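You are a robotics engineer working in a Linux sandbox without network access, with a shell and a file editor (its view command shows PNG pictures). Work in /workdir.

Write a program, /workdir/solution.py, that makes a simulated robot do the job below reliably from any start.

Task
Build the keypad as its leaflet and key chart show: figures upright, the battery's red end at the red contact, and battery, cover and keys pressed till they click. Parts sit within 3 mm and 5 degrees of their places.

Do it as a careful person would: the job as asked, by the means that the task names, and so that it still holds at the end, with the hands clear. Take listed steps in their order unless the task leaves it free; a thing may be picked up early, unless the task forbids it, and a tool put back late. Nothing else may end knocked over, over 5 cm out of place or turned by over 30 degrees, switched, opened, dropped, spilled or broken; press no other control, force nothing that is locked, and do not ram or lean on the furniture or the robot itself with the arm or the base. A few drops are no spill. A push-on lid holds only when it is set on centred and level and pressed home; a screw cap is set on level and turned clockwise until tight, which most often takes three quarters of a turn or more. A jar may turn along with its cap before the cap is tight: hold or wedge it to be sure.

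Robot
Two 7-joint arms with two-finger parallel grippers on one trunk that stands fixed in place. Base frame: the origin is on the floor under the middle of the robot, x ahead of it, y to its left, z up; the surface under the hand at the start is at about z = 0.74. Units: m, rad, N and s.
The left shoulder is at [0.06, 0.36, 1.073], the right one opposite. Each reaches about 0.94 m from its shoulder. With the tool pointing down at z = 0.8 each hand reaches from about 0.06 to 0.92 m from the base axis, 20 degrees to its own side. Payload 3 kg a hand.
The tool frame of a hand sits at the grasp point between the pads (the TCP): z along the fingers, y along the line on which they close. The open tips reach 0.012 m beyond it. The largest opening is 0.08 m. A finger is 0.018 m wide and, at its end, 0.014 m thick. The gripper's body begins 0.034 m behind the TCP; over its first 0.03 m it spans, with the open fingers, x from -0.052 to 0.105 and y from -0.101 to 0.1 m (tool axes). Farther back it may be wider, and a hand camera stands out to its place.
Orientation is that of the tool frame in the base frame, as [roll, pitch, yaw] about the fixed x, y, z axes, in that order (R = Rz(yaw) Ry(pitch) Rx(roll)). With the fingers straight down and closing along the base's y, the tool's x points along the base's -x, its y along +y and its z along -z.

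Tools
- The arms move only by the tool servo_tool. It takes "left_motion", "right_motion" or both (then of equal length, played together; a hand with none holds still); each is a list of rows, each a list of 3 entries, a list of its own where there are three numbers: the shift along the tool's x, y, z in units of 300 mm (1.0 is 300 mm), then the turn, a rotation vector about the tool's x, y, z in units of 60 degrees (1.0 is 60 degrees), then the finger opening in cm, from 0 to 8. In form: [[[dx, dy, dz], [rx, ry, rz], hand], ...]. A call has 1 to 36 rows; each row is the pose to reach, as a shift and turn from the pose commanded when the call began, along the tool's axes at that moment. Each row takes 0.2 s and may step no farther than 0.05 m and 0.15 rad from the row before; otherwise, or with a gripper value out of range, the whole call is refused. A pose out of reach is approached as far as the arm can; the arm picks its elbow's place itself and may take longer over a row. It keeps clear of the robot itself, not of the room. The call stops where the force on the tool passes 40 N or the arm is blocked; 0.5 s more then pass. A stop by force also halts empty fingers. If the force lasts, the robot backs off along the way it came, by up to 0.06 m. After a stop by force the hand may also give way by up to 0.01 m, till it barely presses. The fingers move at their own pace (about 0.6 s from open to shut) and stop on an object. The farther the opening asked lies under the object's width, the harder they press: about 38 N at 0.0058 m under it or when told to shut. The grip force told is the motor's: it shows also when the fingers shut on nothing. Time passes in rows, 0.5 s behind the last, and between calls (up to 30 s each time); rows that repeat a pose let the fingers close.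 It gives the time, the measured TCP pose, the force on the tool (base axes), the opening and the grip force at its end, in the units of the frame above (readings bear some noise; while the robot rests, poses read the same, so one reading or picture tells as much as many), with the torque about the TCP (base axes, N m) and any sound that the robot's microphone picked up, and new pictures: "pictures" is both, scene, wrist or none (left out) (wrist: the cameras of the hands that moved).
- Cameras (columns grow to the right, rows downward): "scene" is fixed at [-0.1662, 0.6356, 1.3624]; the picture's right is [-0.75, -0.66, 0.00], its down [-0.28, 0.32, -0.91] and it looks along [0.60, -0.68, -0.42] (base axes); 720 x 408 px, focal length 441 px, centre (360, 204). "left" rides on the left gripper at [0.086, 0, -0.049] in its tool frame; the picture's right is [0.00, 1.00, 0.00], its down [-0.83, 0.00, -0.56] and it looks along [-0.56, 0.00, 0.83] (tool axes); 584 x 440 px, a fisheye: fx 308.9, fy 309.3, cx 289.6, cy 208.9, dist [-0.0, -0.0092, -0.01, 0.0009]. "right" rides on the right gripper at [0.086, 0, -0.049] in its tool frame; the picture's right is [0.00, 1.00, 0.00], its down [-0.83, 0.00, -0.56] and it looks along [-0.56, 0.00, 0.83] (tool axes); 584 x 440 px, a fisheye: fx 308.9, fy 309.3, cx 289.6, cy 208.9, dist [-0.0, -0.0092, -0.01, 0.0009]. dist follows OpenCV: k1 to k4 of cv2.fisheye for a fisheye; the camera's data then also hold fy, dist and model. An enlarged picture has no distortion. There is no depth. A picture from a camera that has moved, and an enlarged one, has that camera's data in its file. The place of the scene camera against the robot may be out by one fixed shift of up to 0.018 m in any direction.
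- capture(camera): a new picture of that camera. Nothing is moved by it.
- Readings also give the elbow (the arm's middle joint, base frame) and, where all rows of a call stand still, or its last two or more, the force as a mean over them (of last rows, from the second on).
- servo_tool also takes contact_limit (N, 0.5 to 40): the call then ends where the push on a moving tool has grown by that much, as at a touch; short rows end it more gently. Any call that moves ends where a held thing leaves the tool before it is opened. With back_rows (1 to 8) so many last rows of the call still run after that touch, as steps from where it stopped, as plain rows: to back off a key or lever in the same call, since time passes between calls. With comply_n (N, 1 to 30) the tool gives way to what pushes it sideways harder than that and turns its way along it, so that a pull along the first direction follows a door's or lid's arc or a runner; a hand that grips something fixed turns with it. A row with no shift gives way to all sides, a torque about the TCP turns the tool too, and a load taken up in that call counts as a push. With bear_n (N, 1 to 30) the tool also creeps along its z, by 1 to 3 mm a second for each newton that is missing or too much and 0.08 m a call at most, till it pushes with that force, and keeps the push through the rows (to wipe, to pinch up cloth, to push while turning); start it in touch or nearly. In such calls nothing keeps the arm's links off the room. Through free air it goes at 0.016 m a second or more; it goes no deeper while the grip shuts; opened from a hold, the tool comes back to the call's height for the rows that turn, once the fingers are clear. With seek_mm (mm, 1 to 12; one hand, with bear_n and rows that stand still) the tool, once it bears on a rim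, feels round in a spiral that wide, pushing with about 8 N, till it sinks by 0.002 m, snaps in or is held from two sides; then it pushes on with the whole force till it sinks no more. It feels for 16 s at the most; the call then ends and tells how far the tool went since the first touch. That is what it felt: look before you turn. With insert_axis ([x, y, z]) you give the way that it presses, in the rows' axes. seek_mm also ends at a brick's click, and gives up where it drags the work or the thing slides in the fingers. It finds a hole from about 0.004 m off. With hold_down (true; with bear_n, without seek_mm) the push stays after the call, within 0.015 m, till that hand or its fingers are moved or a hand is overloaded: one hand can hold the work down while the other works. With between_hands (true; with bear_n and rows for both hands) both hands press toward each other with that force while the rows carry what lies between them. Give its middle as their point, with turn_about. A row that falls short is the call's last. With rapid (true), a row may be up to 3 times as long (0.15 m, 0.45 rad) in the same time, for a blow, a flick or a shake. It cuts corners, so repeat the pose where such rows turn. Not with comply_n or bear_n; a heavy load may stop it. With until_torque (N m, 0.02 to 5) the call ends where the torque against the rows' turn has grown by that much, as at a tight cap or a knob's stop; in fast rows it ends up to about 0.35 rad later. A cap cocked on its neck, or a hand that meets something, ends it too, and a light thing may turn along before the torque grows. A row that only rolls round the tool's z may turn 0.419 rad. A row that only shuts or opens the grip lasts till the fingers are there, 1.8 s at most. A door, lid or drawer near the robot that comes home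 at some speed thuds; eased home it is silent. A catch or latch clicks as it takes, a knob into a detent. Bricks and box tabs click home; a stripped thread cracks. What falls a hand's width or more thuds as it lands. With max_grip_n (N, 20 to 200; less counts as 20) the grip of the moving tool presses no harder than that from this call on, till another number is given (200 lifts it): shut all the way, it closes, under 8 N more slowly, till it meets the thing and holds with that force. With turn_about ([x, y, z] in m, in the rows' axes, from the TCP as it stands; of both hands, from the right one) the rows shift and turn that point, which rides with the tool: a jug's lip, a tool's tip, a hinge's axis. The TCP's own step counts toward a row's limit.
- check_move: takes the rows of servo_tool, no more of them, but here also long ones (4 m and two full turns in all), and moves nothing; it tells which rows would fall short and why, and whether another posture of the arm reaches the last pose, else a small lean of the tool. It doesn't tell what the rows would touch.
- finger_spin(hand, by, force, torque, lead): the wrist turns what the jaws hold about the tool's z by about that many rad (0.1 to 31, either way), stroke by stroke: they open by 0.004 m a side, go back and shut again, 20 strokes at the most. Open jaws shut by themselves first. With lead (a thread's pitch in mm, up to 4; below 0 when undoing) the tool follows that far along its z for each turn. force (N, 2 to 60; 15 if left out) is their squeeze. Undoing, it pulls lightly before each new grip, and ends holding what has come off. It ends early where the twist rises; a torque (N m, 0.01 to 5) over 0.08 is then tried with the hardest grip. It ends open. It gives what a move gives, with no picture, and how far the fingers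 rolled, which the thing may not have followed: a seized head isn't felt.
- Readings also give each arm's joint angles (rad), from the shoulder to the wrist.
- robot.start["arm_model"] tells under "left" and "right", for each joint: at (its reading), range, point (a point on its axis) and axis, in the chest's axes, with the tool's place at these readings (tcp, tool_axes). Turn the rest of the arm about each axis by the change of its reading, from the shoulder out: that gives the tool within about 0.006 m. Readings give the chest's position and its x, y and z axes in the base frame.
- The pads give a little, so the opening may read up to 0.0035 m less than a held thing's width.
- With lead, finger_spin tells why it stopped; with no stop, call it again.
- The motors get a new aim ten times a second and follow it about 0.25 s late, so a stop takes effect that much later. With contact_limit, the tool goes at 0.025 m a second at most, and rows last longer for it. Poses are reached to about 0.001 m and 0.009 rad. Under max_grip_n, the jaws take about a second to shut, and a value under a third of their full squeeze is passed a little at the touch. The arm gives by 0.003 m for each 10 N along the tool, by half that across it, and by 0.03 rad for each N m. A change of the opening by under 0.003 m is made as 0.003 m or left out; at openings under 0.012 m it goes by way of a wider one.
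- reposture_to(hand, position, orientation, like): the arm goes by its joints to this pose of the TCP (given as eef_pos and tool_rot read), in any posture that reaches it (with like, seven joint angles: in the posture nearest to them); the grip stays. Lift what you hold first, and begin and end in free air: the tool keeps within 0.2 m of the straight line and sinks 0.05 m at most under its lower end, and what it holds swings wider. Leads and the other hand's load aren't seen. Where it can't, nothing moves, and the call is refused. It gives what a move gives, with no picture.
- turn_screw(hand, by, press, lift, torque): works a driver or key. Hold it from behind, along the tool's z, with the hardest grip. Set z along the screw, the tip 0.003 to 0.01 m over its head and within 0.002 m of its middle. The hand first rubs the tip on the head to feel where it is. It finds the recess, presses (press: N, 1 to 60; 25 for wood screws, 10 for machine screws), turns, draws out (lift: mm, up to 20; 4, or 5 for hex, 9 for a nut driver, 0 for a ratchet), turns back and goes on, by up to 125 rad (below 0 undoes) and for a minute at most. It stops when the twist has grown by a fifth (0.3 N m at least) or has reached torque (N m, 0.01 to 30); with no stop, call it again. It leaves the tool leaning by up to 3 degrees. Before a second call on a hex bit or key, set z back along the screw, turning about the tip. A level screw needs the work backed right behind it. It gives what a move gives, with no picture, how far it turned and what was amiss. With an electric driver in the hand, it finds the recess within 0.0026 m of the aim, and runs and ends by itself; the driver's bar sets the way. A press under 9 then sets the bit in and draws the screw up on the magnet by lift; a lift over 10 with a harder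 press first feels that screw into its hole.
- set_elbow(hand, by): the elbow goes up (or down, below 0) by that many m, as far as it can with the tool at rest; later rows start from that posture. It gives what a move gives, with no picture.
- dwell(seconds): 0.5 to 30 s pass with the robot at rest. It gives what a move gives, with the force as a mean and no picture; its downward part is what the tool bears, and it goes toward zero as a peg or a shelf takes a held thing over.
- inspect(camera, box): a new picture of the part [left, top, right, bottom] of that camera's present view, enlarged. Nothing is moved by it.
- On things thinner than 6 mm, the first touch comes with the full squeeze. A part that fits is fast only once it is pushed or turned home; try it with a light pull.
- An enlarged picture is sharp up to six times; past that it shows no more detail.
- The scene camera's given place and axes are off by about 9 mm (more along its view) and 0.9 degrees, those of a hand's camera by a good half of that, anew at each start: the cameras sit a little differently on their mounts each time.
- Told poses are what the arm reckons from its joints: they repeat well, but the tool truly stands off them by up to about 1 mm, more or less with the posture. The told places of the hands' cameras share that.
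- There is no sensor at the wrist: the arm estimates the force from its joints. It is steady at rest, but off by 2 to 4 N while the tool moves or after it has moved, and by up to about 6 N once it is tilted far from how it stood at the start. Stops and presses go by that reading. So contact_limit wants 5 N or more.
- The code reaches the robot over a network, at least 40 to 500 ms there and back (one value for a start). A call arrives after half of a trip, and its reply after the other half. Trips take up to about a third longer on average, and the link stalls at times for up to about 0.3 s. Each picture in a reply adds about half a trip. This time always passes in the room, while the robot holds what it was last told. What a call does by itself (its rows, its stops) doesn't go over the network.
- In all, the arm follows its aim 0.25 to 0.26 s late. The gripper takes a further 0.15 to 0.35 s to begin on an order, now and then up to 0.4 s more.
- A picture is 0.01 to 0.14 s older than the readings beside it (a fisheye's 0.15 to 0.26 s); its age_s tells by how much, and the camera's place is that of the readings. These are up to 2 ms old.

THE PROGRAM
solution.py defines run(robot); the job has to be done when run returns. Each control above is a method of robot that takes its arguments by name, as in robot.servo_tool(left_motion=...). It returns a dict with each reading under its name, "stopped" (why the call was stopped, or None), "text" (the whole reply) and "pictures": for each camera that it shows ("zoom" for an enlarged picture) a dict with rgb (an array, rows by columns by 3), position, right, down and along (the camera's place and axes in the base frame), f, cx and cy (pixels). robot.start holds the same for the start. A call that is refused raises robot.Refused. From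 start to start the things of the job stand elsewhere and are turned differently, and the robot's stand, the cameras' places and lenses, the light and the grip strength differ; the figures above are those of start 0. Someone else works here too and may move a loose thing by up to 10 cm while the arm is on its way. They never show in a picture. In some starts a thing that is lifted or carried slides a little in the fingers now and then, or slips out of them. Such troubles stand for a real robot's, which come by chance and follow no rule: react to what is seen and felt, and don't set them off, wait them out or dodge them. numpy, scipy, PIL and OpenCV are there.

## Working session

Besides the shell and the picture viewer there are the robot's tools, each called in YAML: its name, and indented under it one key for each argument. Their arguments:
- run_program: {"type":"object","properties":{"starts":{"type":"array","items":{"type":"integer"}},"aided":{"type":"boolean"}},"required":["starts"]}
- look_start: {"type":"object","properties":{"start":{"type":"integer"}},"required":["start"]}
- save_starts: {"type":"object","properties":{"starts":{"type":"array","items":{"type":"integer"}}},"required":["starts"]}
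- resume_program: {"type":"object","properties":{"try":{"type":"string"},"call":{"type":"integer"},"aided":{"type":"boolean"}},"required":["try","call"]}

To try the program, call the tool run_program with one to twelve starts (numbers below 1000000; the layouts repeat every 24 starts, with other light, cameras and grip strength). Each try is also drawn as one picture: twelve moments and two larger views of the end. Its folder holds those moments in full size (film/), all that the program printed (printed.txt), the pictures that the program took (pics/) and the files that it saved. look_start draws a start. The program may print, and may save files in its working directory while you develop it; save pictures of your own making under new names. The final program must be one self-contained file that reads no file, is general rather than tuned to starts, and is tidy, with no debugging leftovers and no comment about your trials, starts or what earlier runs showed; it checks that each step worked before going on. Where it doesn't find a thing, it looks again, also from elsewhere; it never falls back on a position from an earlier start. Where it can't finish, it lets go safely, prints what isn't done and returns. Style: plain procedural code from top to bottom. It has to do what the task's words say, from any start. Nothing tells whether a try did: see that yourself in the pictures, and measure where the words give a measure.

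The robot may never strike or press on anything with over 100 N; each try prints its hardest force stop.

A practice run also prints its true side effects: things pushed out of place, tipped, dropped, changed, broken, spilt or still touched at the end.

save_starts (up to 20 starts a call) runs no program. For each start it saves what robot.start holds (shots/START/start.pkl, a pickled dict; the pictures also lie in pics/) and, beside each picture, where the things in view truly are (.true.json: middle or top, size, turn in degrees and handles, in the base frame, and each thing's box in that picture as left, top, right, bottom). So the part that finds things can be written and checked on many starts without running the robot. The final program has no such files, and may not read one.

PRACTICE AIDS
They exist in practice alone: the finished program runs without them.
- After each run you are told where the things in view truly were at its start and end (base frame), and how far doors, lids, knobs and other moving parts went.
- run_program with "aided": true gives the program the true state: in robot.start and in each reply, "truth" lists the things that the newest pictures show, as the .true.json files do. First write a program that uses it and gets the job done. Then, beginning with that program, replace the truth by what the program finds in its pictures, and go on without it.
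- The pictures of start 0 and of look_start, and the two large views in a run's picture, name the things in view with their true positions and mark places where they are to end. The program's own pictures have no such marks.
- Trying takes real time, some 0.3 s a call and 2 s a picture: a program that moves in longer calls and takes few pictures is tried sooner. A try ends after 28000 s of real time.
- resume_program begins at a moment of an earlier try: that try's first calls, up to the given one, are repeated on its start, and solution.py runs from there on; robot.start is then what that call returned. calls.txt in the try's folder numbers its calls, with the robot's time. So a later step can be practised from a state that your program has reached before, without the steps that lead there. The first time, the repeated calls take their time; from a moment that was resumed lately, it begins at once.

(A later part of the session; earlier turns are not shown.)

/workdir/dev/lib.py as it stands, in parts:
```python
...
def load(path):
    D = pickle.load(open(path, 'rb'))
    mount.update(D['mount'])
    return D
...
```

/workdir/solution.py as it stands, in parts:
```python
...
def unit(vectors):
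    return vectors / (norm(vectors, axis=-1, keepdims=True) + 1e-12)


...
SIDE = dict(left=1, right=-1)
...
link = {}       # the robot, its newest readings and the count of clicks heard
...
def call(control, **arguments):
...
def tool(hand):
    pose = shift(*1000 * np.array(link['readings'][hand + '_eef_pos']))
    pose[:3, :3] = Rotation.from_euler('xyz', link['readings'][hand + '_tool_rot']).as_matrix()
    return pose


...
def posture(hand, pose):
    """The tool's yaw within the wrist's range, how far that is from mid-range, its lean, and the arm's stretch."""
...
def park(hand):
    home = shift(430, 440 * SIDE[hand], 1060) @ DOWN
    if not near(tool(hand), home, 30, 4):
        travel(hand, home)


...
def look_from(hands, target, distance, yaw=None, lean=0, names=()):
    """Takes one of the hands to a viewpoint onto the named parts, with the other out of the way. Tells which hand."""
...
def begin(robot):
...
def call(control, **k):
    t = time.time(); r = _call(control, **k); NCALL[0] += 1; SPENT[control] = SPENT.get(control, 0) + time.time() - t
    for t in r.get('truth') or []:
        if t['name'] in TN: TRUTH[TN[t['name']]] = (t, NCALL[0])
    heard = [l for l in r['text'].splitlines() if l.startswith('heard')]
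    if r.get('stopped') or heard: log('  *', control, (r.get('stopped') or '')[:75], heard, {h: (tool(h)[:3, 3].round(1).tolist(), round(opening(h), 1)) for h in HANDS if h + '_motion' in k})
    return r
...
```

```bash
cd /workdir; cat dev/sv.py dev/lib.py; cat runs/022_start5/printed.txt runs/022_start1/printed.txt | head -20; tail -3 runs/022_start5/calls.txt | cut -c1-300; sed -n 169,173p runs/022_start2/calls.txt | cut -c1-1500; python3 dev/sv.py 022_start6 96 97 98 99
```

```text
# show views with their fits: sv.py run v v v ...
exec(open('/workdir/dev/lib.py').read())
run = glob.glob(f'/workdir/runs/{sys.argv[1]}*')[0]
D = load(run + '/views.pkl'); ims = []
for n in map(int, sys.argv[2:]):
    v = D['views'][n]; img = v['rgb'].copy()
    for k, (names, pose, sc) in enumerate(v.get('fits', [])):
        overlay(v, SHAPES[kind(names[0])], pose, img, [(255,0,0),(0,0,255),(255,255,0),(255,0,255)][k % 4])
    img = np.ascontiguousarray(img[::-1, ::-1]); cv2.putText(img, str(n), (5, 20), 0, 0.6, (255,255,0), 2); ims.append(img)
montage(ims, min(3, len(ims)), '/workdir/dev/m.png', 1, rot=False)
import sys, pickle, glob, time
src = ''.join(open(f).read() for f in sorted(glob.glob('/workdir/src/p*.py')))
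exec(src)
def load(path):
    D = pickle.load(open(path, 'rb'))
    mount.update(D['mount'])
    return D
def montage(images, cols, out, scale=1.0, rot=True):
    ims = [cv2.resize(np.ascontiguousarray(i[::-1, ::-1] if rot else i), None, fx=scale, fy=scale, interpolation=cv2.INTER_AREA) for i in images]
    h = max(i.shape[0] for i in ims); w = max(i.shape[1] for i in ims)
    rows = (len(ims) + cols - 1) // cols
    M = np.zeros((rows * h, cols * w, 3), np.uint8)
    for k, i in enumerate(ims):
        M[k // cols * h:k // cols * h + i.shape[0], k % cols * w:k % cols * w + i.shape[1]] = i
    cv2.imwrite(out, M[..., ::-1])
def overlay(view, form, pose, img=None, col=(255, 0, 0), screens=None, reach=1):
    img = view['rgb'].copy() if img is None else img
    pts, planes, w = trace(view, form, pose, reach, screens)
    if len(pts):
        px = pixels(view, carry(inv(camera(view)) @ pose, pts))
        for p in px:
            cv2.circle(img, (int(round(p[0] * 8)), int(round(p[1] * 8))), 8, col, -1, cv2.LINE_AA, 3)
    return img
import json
TN = {'circuit board':'board','battery cell':'battery','keypad cover':'cover','keypad case':'case'}
TN.update({w+' key cap':k for w,k in zip('zero one two three four five six seven eight nine clear total'.split(),'0123456789C=')})
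def truth_of(s):
    T = {}
    for f in glob.glob(f'/workdir/shots/{s}/pics/*.true.json'):
        j = json.load(open(f))
        for t in (j if isinstance(j, list) else j['things']): T[t['name']] = t
    return T
def truth_pose(t):
    n = TN[t['name']]; c = 1000 * np.array(t['centre'])
    if n in ('board', 'cover', 'case'): c[2] = 1000 * t['foot_top_z'][0]
    return shift(*c) @ turn(z=np.radians(t['yaw'] + 90))
def truth_where(s):
    W = {TN[n]: truth_pose(t) for n, t in truth_of(s).items() if n in TN}
    W['case'] = shift(W['board'][0, 3] - 76, W['board'][1, 3] - 170, 749)
    return W
90 240.5 s inspect
91 246.4 s servo_tool
92 246.6 s inspect
169 579.4 s servo_tool
170 583.9 s servo_tool
171 588.2 s servo_tool
172 590.1 s dwell
173 594.2 s servo_tool
```

View /workdir/dev/m.png

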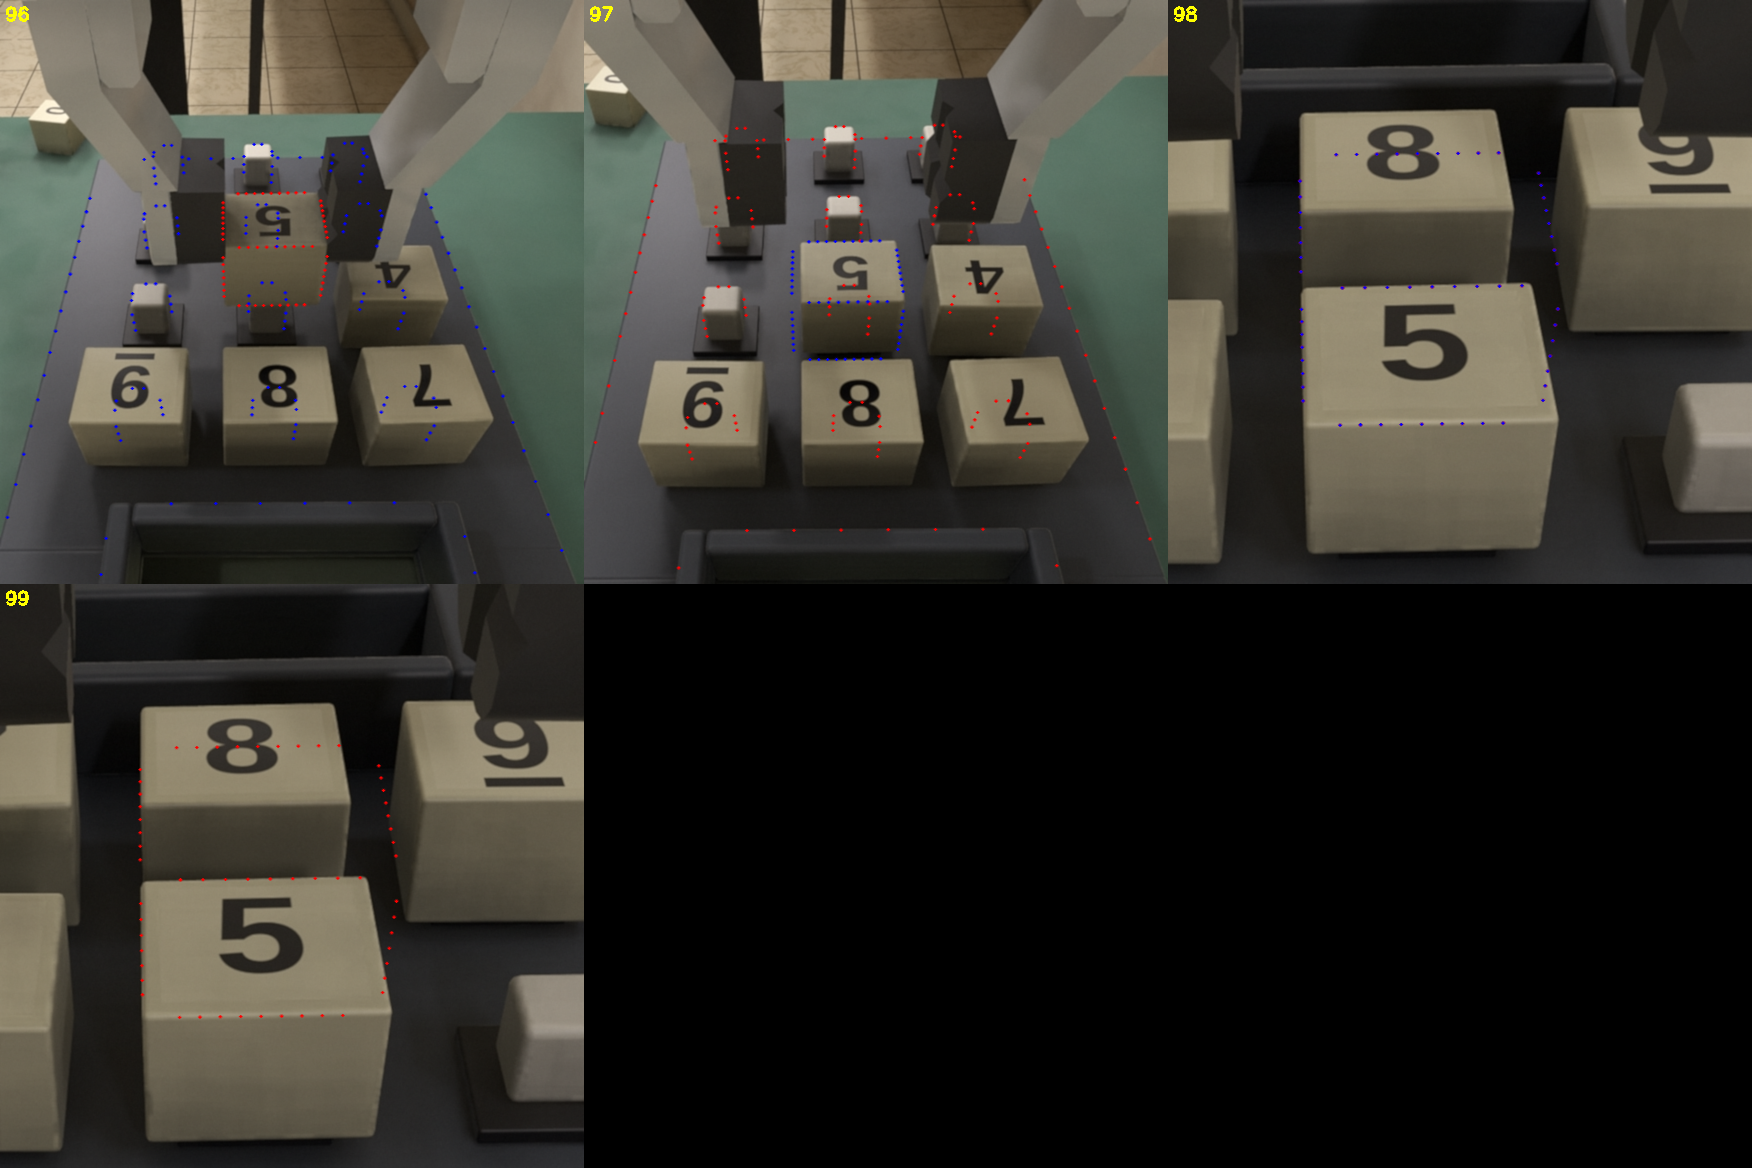

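```bash
cd /workdir; python3 -c "
import pickle
s=pickle.load(open('shots/0/start.pkl','rb'))
m=s['arm_model']
import json
for h in ('left','right'):
    print(h, json.dumps(m[h])[:1800])
"; ls runs/022_start20/film runs/022_start20/pics | head -30; grep -n "137 " -A1 runs/022_start20/log.txt | cut -c1-200; grep examine_key runs/022_start20/log.txt | cut -c1-150 | head -16
```

```text
left {"at": [0.08709, 0.07924, 0.04206, 2.03139, -0.00401, 1.03166, 0.13125], "range": [[-2.86234, 2.86234], [-1.72788, 1.72788], [-2.86234, 2.86234], [0.10472, 3.03687], [-2.86234, 2.86234], [-0.57596, 3.12414], [-3.64774, 2.07694]], "point": [[0.06, 0.36, 0.0], [0.06, 0.36, 0.0], [0.0849, 0.3578, 0.315], [0.1665, 0.3472, 0.3085], [0.5351, 0.2989, 0.1819], [0.5351, 0.2989, 0.1819], [0.6223, 0.2874, 0.0749]], "axis": [[0.0, 0.0, -1.0], [0.087, 0.9962, 0.0], [-0.0788, 0.0069, -0.9969], [0.1287, 0.9917, -0.0033], [-0.8505, 0.1121, 0.5139], [0.1308, 0.9914, 0.0001], [0.0006, -0.0002, 1.0]], "slides": [false, false, false, false, false, false, false], "tcp": [0.6223, 0.2875, -0.0251], "tool_axes": [[-1.0, -0.0001, 0.0006], [-0.0001, 1.0, 0.0002], [-0.0006, 0.0002, -1.0]]}
right {"at": [0.18291, 0.16005, 0.11048, 2.02161, -0.02129, 0.96115, 0.30404], "range": [[-2.86234, 2.86234], [-1.72788, 1.72788], [-2.86234, 2.86234], [0.10472, 3.03687], [-2.86234, 2.86234], [-0.57596, 3.12414], [-3.64774, 2.07694]], "point": [[0.06, -0.36, 0.0], [0.06, -0.36, 0.0], [0.1095, -0.3508, 0.312], [0.1875, -0.3272, 0.2989], [0.5334, -0.2204, 0.1466], [0.5334, -0.2204, 0.1466], [0.6173, -0.1941, 0.0396]], "axis": [[0.0, 0.0, 1.0], [-0.1819, 0.9833, 0.0], [0.1567, 0.029, 0.9872], [-0.2877, 0.9575, 0.0176], [0.7821, 0.2455, -0.5728], [-0.2995, 0.9541, 0.0001], [-0.0002, 0.0, -1.0]], "slides": [false, false, false, false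, false, false, false], "tcp": [0.6173, -0.1941, -0.0604], "tool_axes": [[-1.0, -0.0001, 0.0002], [-0.0001, 1.0, 0.0], [-0.0002, 0.0, -1.0]]}
runs/022_start20/film:
00_0s.png
01_31s.png
02_62s.png
03_107s.png
04_145s.png
05_191s.png
06_245s.png
07_327s.png
08_409s.png
09_598s.png
10_746s.png
11_913s.png

runs/022_start20/pics:
000_left.json
000_left.png
000_right.json
000_right.png
000_scene.json
000_scene.png
005_zoom.json
005_zoom.png
007_zoom.json
007_zoom.png
010_zoom.json
010_zoom.png
012_zoom.json
012_zoom.png
019_zoom.json
19:[ 137    447s]     * servo_tool stopped in row 11 (left hand): the arm was blocked (forearm on something ou [] {'left': ([574.7, 198.7, 844.2], 20.4)}
20:[ 137    447s]   !! the left hand did not get where it was sent sc [0.59, 0.6, 0.88] v57
21-Looking again: the left hand did not get where it was sent.
[  62    167s]  = examine_key ([ 644.  -226.   762.4]) (2, <[ 643.8 -226.8  756.3] [ 0.  0. 92.]>) sc [0.8, 0.99, 0.99, 0.85] v25 err [-0.2  0.2  0.3]
[  68    186s]  = examine_key ([692.  -38.  762.4]) (9, <[692.8 -36.8 756.3] [  0.   0. -86.]>) sc [0.77, 0.96, 0.96, 0.85] v28 err [-0.2  0.2  0.3] [
[  75    208s]  = examine_key ([752.  -62.  762.4]) (7, <[751.7 -61.8 756.6] [   0.    0. -160.]>) sc [0.71, 0.73, 0.84, 0.84] v31 err [-0.3  0.2  0.6
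[  82    231s]  = examine_key ([ 682.  -248.   762.4]) (4, <[ 681.6 -248.9  756.3] [ 0.  0. -4.]>) sc [0.78, 0.99, 0.99, 0.87] v34 err [-0.4  0.1  0.3
[  88    251s]  = examine_key ([634.  -40.  762.4]) (8, <[634.6 -38.8 756.4] [  0.  -1. 158.]>) sc [0.81, 0.98, 0.98, 0.82] v37 err [-0.4  0.2  0.4] [
[  95    288s]  = examine_key ([ 844.  -238.   762.4]) (6, <[ 844.6 -238.8  756.5] [ 0. -0. 68.]>) sc [0.75, 0.88, 0.89, 0.8] v40 err [-0.4  0.2  0.5]
[ 102    315s]  = examine_key ([ 622.  -380.   762.4]) (3, <[ 622.8 -379.8  756.5] [  1.  -0. 163.]>) sc [0.83, 1.0, 1.0, 0.74] v43 err [-0.2  0.2  0.
[ 108    333s]  = examine_key ([ 660.  -330.   762.4]) (0, <[ 659.9 -329.8  756.5] [ 0. -0.  3.]>) sc [0.8, 0.95, 0.95, 0.91] v46 err [-0.1  0.2  0.5]
[ 118    372s]  = examine_key ([860.   98.  762.4]) (5, <[860.2  97.9 755.8] [   1.    0. -106.]>) sc [0.77, 0.92, 0.92, 0.86] v49 err [ 0.2 -0.1 -0.2
[ 124    393s]  = examine_key ([596.   68.  762.4]) (C, <[596.   68.9 755.9] [  0.  -0. 153.]>) sc [0.63, 0.95, 0.95, 0.82] v52 err [ 0.  -0.1 -0.1] [
[ 131    420s]  = examine_key ([810.  156.  762.4]) (=, <[811.1 160.  756.2] [  0.  -0. -51.]>) sc [0.75, 0.99, 0.99, 0.88] v55 err [0.1 0.  0.2] [ 0.
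[ 174    644s]  = examine_key ([588.  200.  756.4]) (1, <[589.8 199.3 748.7] [-57. -76. -57.]>) sc [0.5, 0.6, 0.91, 0.62, 0.63, 0.64] v73 err [-0.2  0
```

View /workdir/runs/022_start20/film.png

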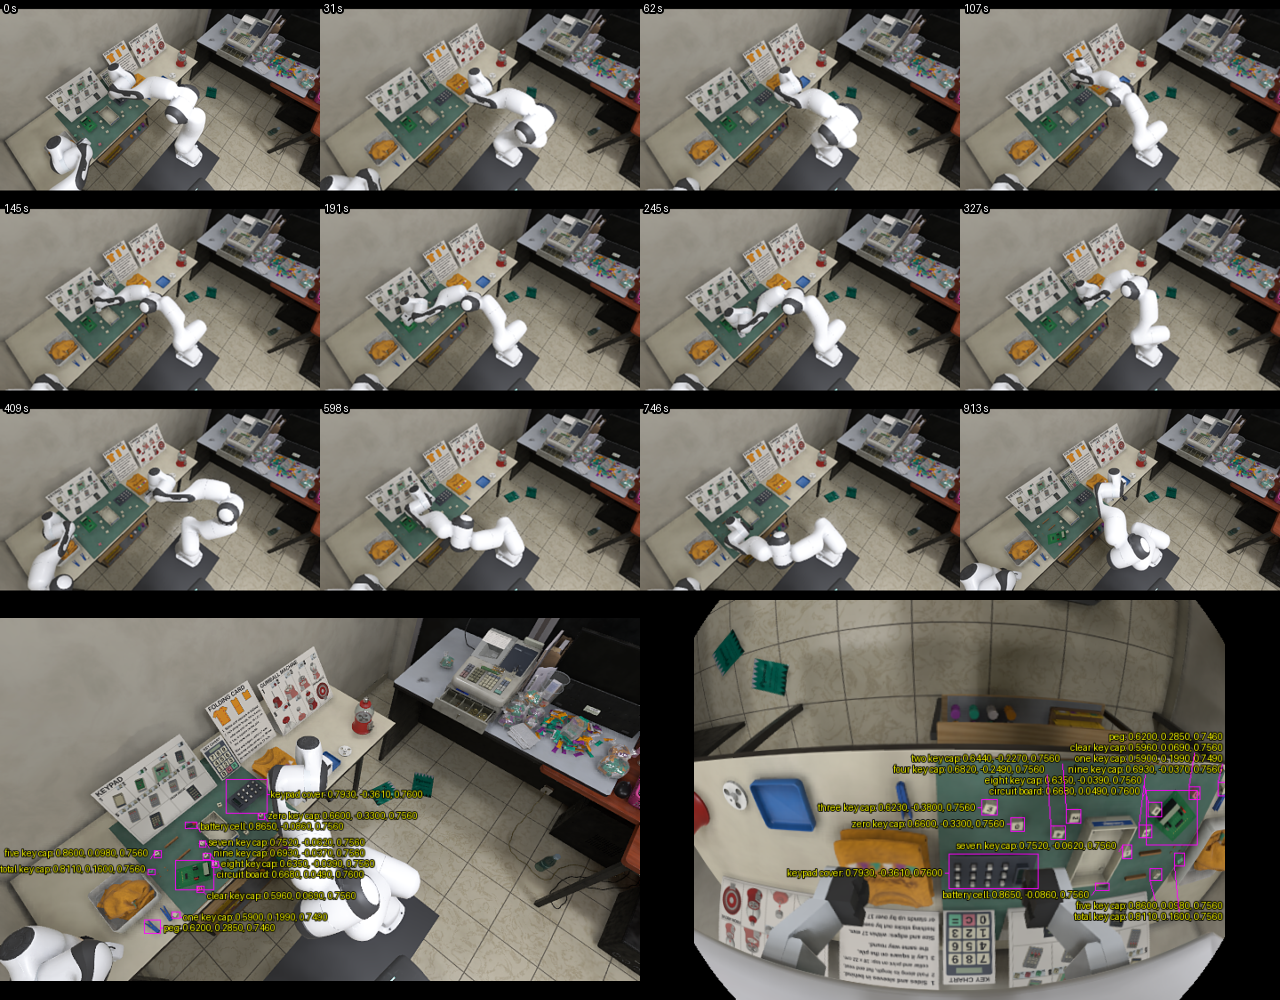

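```bash
cd /workdir; cat > dev/e11.py <<'EOF'

# ======== experiment
import time
np.set_printoptions(precision=2, suppress=True, linewidth=200)
def swivel(hand):
    S = link['chest'] + (60, 360 * SIDE[hand], 0)
    W = tool(hand)[:3, 3] - 207 * tool(hand)[:3, 2] - S
    E = 1000 * np.array(link['readings'][hand + '_elbow']) - S
    side = unit(np.cross((0, 0, 1), W)); up = unit(np.cross(W, side))
    return np.degrees(np.arctan2(E @ side, E @ up))
def show(tag, hand):
    r = link['readings']
    print(tag, round(r['time_s'], 1), tool(hand)[:3, 3].round(0), 'tw', round(posture(hand, tool(hand))[1], 2), 'sw', round(swivel(hand)), np.array(r[hand + '_joint angles']), 'ez', round(r[hand + '_elbow'][2], 2))
def run(robot):
    begin(robot)
    hand = 'right'
    park('left')
    for rep in range(2):
        target = np.array([740, -200, 749.])
        for yaw in (1.3, 0, -1.5, -2.8):
            look_from([hand], target, 420, yaw * SIDE[hand]); show('sv', hand)
        for t in ((620, -100, 756), (600, -380, 756), (850, 0, 756)):
            for yaw in (0, 2.1, -2.1):
                look_from([hand], np.array(t, float), 165, yaw); show('key', hand)
                if rep:
                    t0 = time.time(); r = call('set_elbow', hand=hand, by=0.3); show(f'  se {time.time() - t0:.1f}', hand)
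        park(hand); show('park', hand)
        r = call('set_elbow', hand=hand, by=0.3); show('  se', hand); print(r['text'][:200]); print(r['stopped'])
    r = robot.check_move(right_motion=[[[0, 0, 0.1], [0, 0, 0], 8], [[-3, 0, 0], [0, 0, 0], 8]]); print({k: v for k, v in r.items() if k != 'pictures'})
    r = robot.check_move(right_motion=[[[0, 0, 0.1], [0, 0, 0], 8]]); print(r['text'])
EOF
cat src/p*.py dev/e11.py > solution.py
```

```text
(no output)
```

run_program:
  starts: [20]

```text
start 20: the program ran to its end; ended at 188 s after 54 calls; force stops 0; side effects: none; picture: runs/023_start20/film.png
truly, at the start (base frame, m): circuit board middle [0.816, 0.025, 0.77], turned -90.0 degrees; battery cell middle [0.865, -0.086, 0.756], turned -115.0 degrees; keypad cover middle [0.793, -0.361, 0.76], turned 0.0 degrees; seven key cap middle [0.752, -0.062, 0.756], turned 110.0 degrees; eight key cap middle [0.635, -0.039, 0.756], turned 68.0 degrees; nine key cap middle [0.693, -0.037, 0.756], turned -175.0 degrees; four key cap middle [0.682, -0.249, 0.756], turned -94.0 degrees; five key cap middle [0.86, 0.098, 0.756], turned 165.0 degrees; six key cap middle [0.845, -0.239, 0.756], turned -22.0 degrees; one key cap middle [0.59, 0.199, 0.749], turned -163.0 degrees; two key cap middle [0.644, -0.227, 0.756], turned 2.0 degrees; three key cap middle [0.623, -0.38, 0.756], turned 74.0 degrees; zero key cap middle [0.66, -0.33, 0.756], turned -87.0 degrees; clear key cap middle [0.596, 0.069, 0.756], turned 63.0 degrees; total key cap middle [0.811, 0.16, 0.756], turned -141.0 degrees; peg middle [0.62, 0.22, 0.746], turned -6.0 degrees
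truly, at the end (base frame, m): circuit board middle [0.816, 0.025, 0.77], turned -90.0 degrees; battery cell middle [0.865, -0.086, 0.756], turned -115.0 degrees; keypad cover middle [0.793, -0.361, 0.76], turned 0.0 degrees; seven key cap middle [0.752, -0.062, 0.756], turned 110.0 degrees; eight key cap middle [0.635, -0.039, 0.756], turned 68.0 degrees; nine key cap middle [0.693, -0.037, 0.756], turned -175.0 degrees; four key cap middle [0.682, -0.249, 0.756], turned -94.0 degrees; five key cap middle [0.86, 0.098, 0.756], turned 165.0 degrees; six key cap middle [0.845, -0.239, 0.756], turned -22.0 degrees; one key cap middle [0.59, 0.199, 0.749], turned -163.0 degrees; two key cap middle [0.644, -0.227, 0.756], turned 2.0 degrees; three key cap middle [0.623, -0.38, 0.756], turned 74.0 degrees; zero key cap middle [0.66, -0.33, 0.756], turned -87.0 degrees; clear key cap middle [0.596, 0.069, 0.756], turned 63.0 degrees; total key cap middle [0.811, 0.16, 0.756], turned -141.0 degrees; peg middle [0.62, -0.52, 0.746], turned 5.0 degrees
y 112.8 [ 634. -100.  854.] tw -1.21 sw -27 [-0.22  0.68  0.7   1.88 -0.6   0.8   0.8 ] ez 1.28
  se 1.4 114.2 [634. -98. 855.] tw -1.21 sw -16 [ 0.    0.59  0.45  1.9  -0.36  0.73  0.66] ez 1.29
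key 119.4 [613. -89. 854.] tw 0.86 sw -31 [-0.3   0.7   0.81  1.93 -0.69  0.81 -1.21] ez 1.28
  se 1.6 121.0 [612. -88. 854.] tw 0.86 sw -14 [ 0.05  0.55  0.42  1.96 -0.33  0.7  -1.43] ez 1.3
key 125.4 [ 609. -108.  855.] tw 2.44 sw -25 [-0.24  0.61  0.7   1.99 -0.58  0.74 -2.85] ez 1.3
  se 1.2 126.8 [ 608. -108.  855.] tw 2.44 sw -13 [ 0.03  0.51  0.41  2.01 -0.32  0.68 -3.01] ez 1.31
key 135.3 [ 615. -379.  854.] tw -0.74 sw 8 [ 0.29  0.38 -0.31  2.2   0.21  0.59 -0.19] ez 1.34
  se 1.0 136.4 [ 615. -379.  854.] tw -0.74 sw 8 [ 0.29  0.38 -0.31  2.2   0.21  0.59 -0.19] ez 1.34
key 141.6 [ 592. -368.  854.] tw 1.33 sw -1 [-0.08  0.31  0.06  2.29 -0.05  0.54 -2.08] ez 1.35
  se 0.8 142.8 [ 592. -368.  854.] tw 1.33 sw -1 [-0.08  0.31  0.06  2.29 -0.05  0.54 -2.08] ez 1.35
key 151.2 [ 601. -394.  854.] tw -2.3 sw 14 [ 0.53  0.41 -0.57  2.23  0.39  0.6   1.24] ez 1.34
  se 1.4 152.6 [ 601. -394.  854.] tw -2.3 sw 9 [ 0.35  0.37 -0.4   2.24  0.26  0.58  1.33] ez 1.34
key 157.6 [824.   1. 852.] tw -1.23 sw 2 [ 0.52  1.1  -0.09  1.01 -0.17  0.68  0.6 ] ez 1.14
  se 0.9 158.8 [824.   1. 852.] tw -1.23 sw 2 [ 0.52  1.1  -0.09  1.01 -0.17  0.68  0.6 ] ez 1.14
key 170.8 [800.  13. 841.] tw 1.64 sw -36 [ 0.24  1.15  0.48  1.01 -0.92  0.88 -1.95] ez 1.14
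  se 0.9 172.1 [800.  13. 841.] tw 1.64 sw -33 [ 0.27  1.14  0.42  1.02 -0.87  0.86 -1.96] ez 1.14
key 175.3 [806. -26. 841.] tw 2.45 sw -44 [-0.04  1.13  0.67  1.24 -0.85  0.62 -2.85] ez 1.15
  se 1.5 177.0 [805. -26. 841.] tw 2.45 sw -16 [ 0.23  1.    0.26  1.28 -0.29  0.49 -3.1 ] ez 1.18
park 186.1 [ 430. -439. 1061.] tw -0.58 sw -13 [ 0.23 -0.56 -0.41  2.6  -0.25  1.08  0.  ] ez 1.38
  se 187.4 [ 430. -439. 1061.] tw -0.58 sw -8 [ 0.08 -0.53 -0.27  2.61 -0.17  1.06 -0.07] ez 1.39
time_s: 187.4
left_eef_pos: [0.4298, 0.4401, 1.0597]
left_tool_rot: [3.141, 0.0, -3.142]
left_wrist_force: [1.0, 1.0, 0.8]
left_ft_torque: [-0.02, 0.06, 0.2]
left_opening: 0.0799
left_grasp_force: 0.0
None
{'stopped': None, 'text': 'right hand would fall short: row 2 (row 2: the arm is stretched; short by 0.49 m and 0.0 rad; no clear posture reaches the last pose from here)', 'right hand would fall short': 'row 2 (row 2: the arm is stretched; short by 0.49 m and 0.0 rad; no clear posture reaches the last pose from here)'}
every row is in reach
```

```bash
cd /workdir; head -27 runs/023_start20/printed.txt
```

```text
sv 7.0 [ 715. -107. 1077.] tw -2.45 sw -1 [ 0.35  0.5   0.03  1.36 -0.01  1.29  1.67] ez 1.31
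sv 11.0 [ 644. -200. 1077.] tw -1.06 sw -1 [ 0.14  0.17  0.13  1.84 -0.03  1.13  0.29] ez 1.37
sv 15.2 [ 732. -296. 1078.] tw 0.62 sw -5 [-0.07  0.4   0.21  1.51 -0.09  1.24 -1.35] ez 1.33
sv 19.4 [ 767. -211. 1090.] tw 1.81 sw -12 [-0.07  0.47  0.38  1.44 -0.33  1.11 -2.41] ez 1.32
key 26.8 [634. -99. 854.] tw -1.21 sw -1 [ 0.4   0.54  0.02  1.91 -0.01  0.7   0.43] ez 1.3
key 32.0 [612. -88. 854.] tw 0.85 sw -14 [ 0.06  0.55  0.41  1.96 -0.33  0.71 -1.42] ez 1.3
key 36.4 [ 608. -108.  854.] tw 2.44 sw -24 [-0.24  0.61  0.69  1.99 -0.58  0.74 -2.85] ez 1.3
key 44.8 [ 614. -380.  855.] tw -0.74 sw 0 [-0.05  0.36  0.01  2.21 -0.01  0.57 -0.04] ez 1.34
key 50.0 [ 592. -368.  854.] tw 1.33 sw -8 [-0.4   0.34  0.37  2.29 -0.24  0.55 -1.95] ez 1.35
key 58.4 [ 601. -394.  854.] tw -2.3 sw 6 [ 0.2   0.35 -0.25  2.25  0.16  0.56  1.4 ] ez 1.34
key 63.4 [825.  -0. 853.] tw -1.23 sw -6 [ 0.45  1.1   0.01  1.   -0.29  0.69  0.65] ez 1.14
key 75.5 [800.  12. 840.] tw 1.63 sw -40 [ 0.2   1.18  0.56  1.   -1.    0.92 -1.93] ez 1.13
key 78.5 [806. -26. 840.] tw 2.46 sw -51 [-0.1   1.18  0.77  1.22 -0.98  0.66 -2.81] ez 1.14
park 87.5 [ 430. -439. 1060.] tw -0.57 sw 14 [-0.67 -0.56  0.43  2.61  0.26  1.07 -0.43] ez 1.38
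  se 88.8 [ 430. -439. 1059.] tw -0.57 sw 9 [-0.52 -0.54  0.29  2.61  0.18  1.05 -0.36] ez 1.39
time_s: 88.8
left_eef_pos: [0.4298, 0.4396, 1.0599]
left_tool_rot: [3.141, 0.0, -3.142]
left_wrist_force: [0.8, -0.8, 1.1]
left_ft_torque: [0.04, 0.03, 0.26]
left_opening: 0.0799
left_grasp_force: 0.1
None
sv 92.9 [ 716. -109. 1075.] tw -2.46 sw -21 [-0.1   0.58  0.64  1.34 -0.35  1.33  1.85] ez 1.3
sv 96.9 [ 644. -199. 1077.] tw -1.06 sw -14 [-0.61  0.28  0.96  1.83 -0.25  1.16  0.44] ez 1.36
sv 101.1 [ 733. -296. 1077.] tw 0.62 sw -34 [-0.68  0.64  1.05  1.48 -0.56  1.35 -1.09] ez 1.3
sv 105.3 [ 767. -210. 1090.] tw 1.81 sw -44 [-0.56  0.78  1.17  1.4  -0.88  1.31 -2.17] ez 1.28
```

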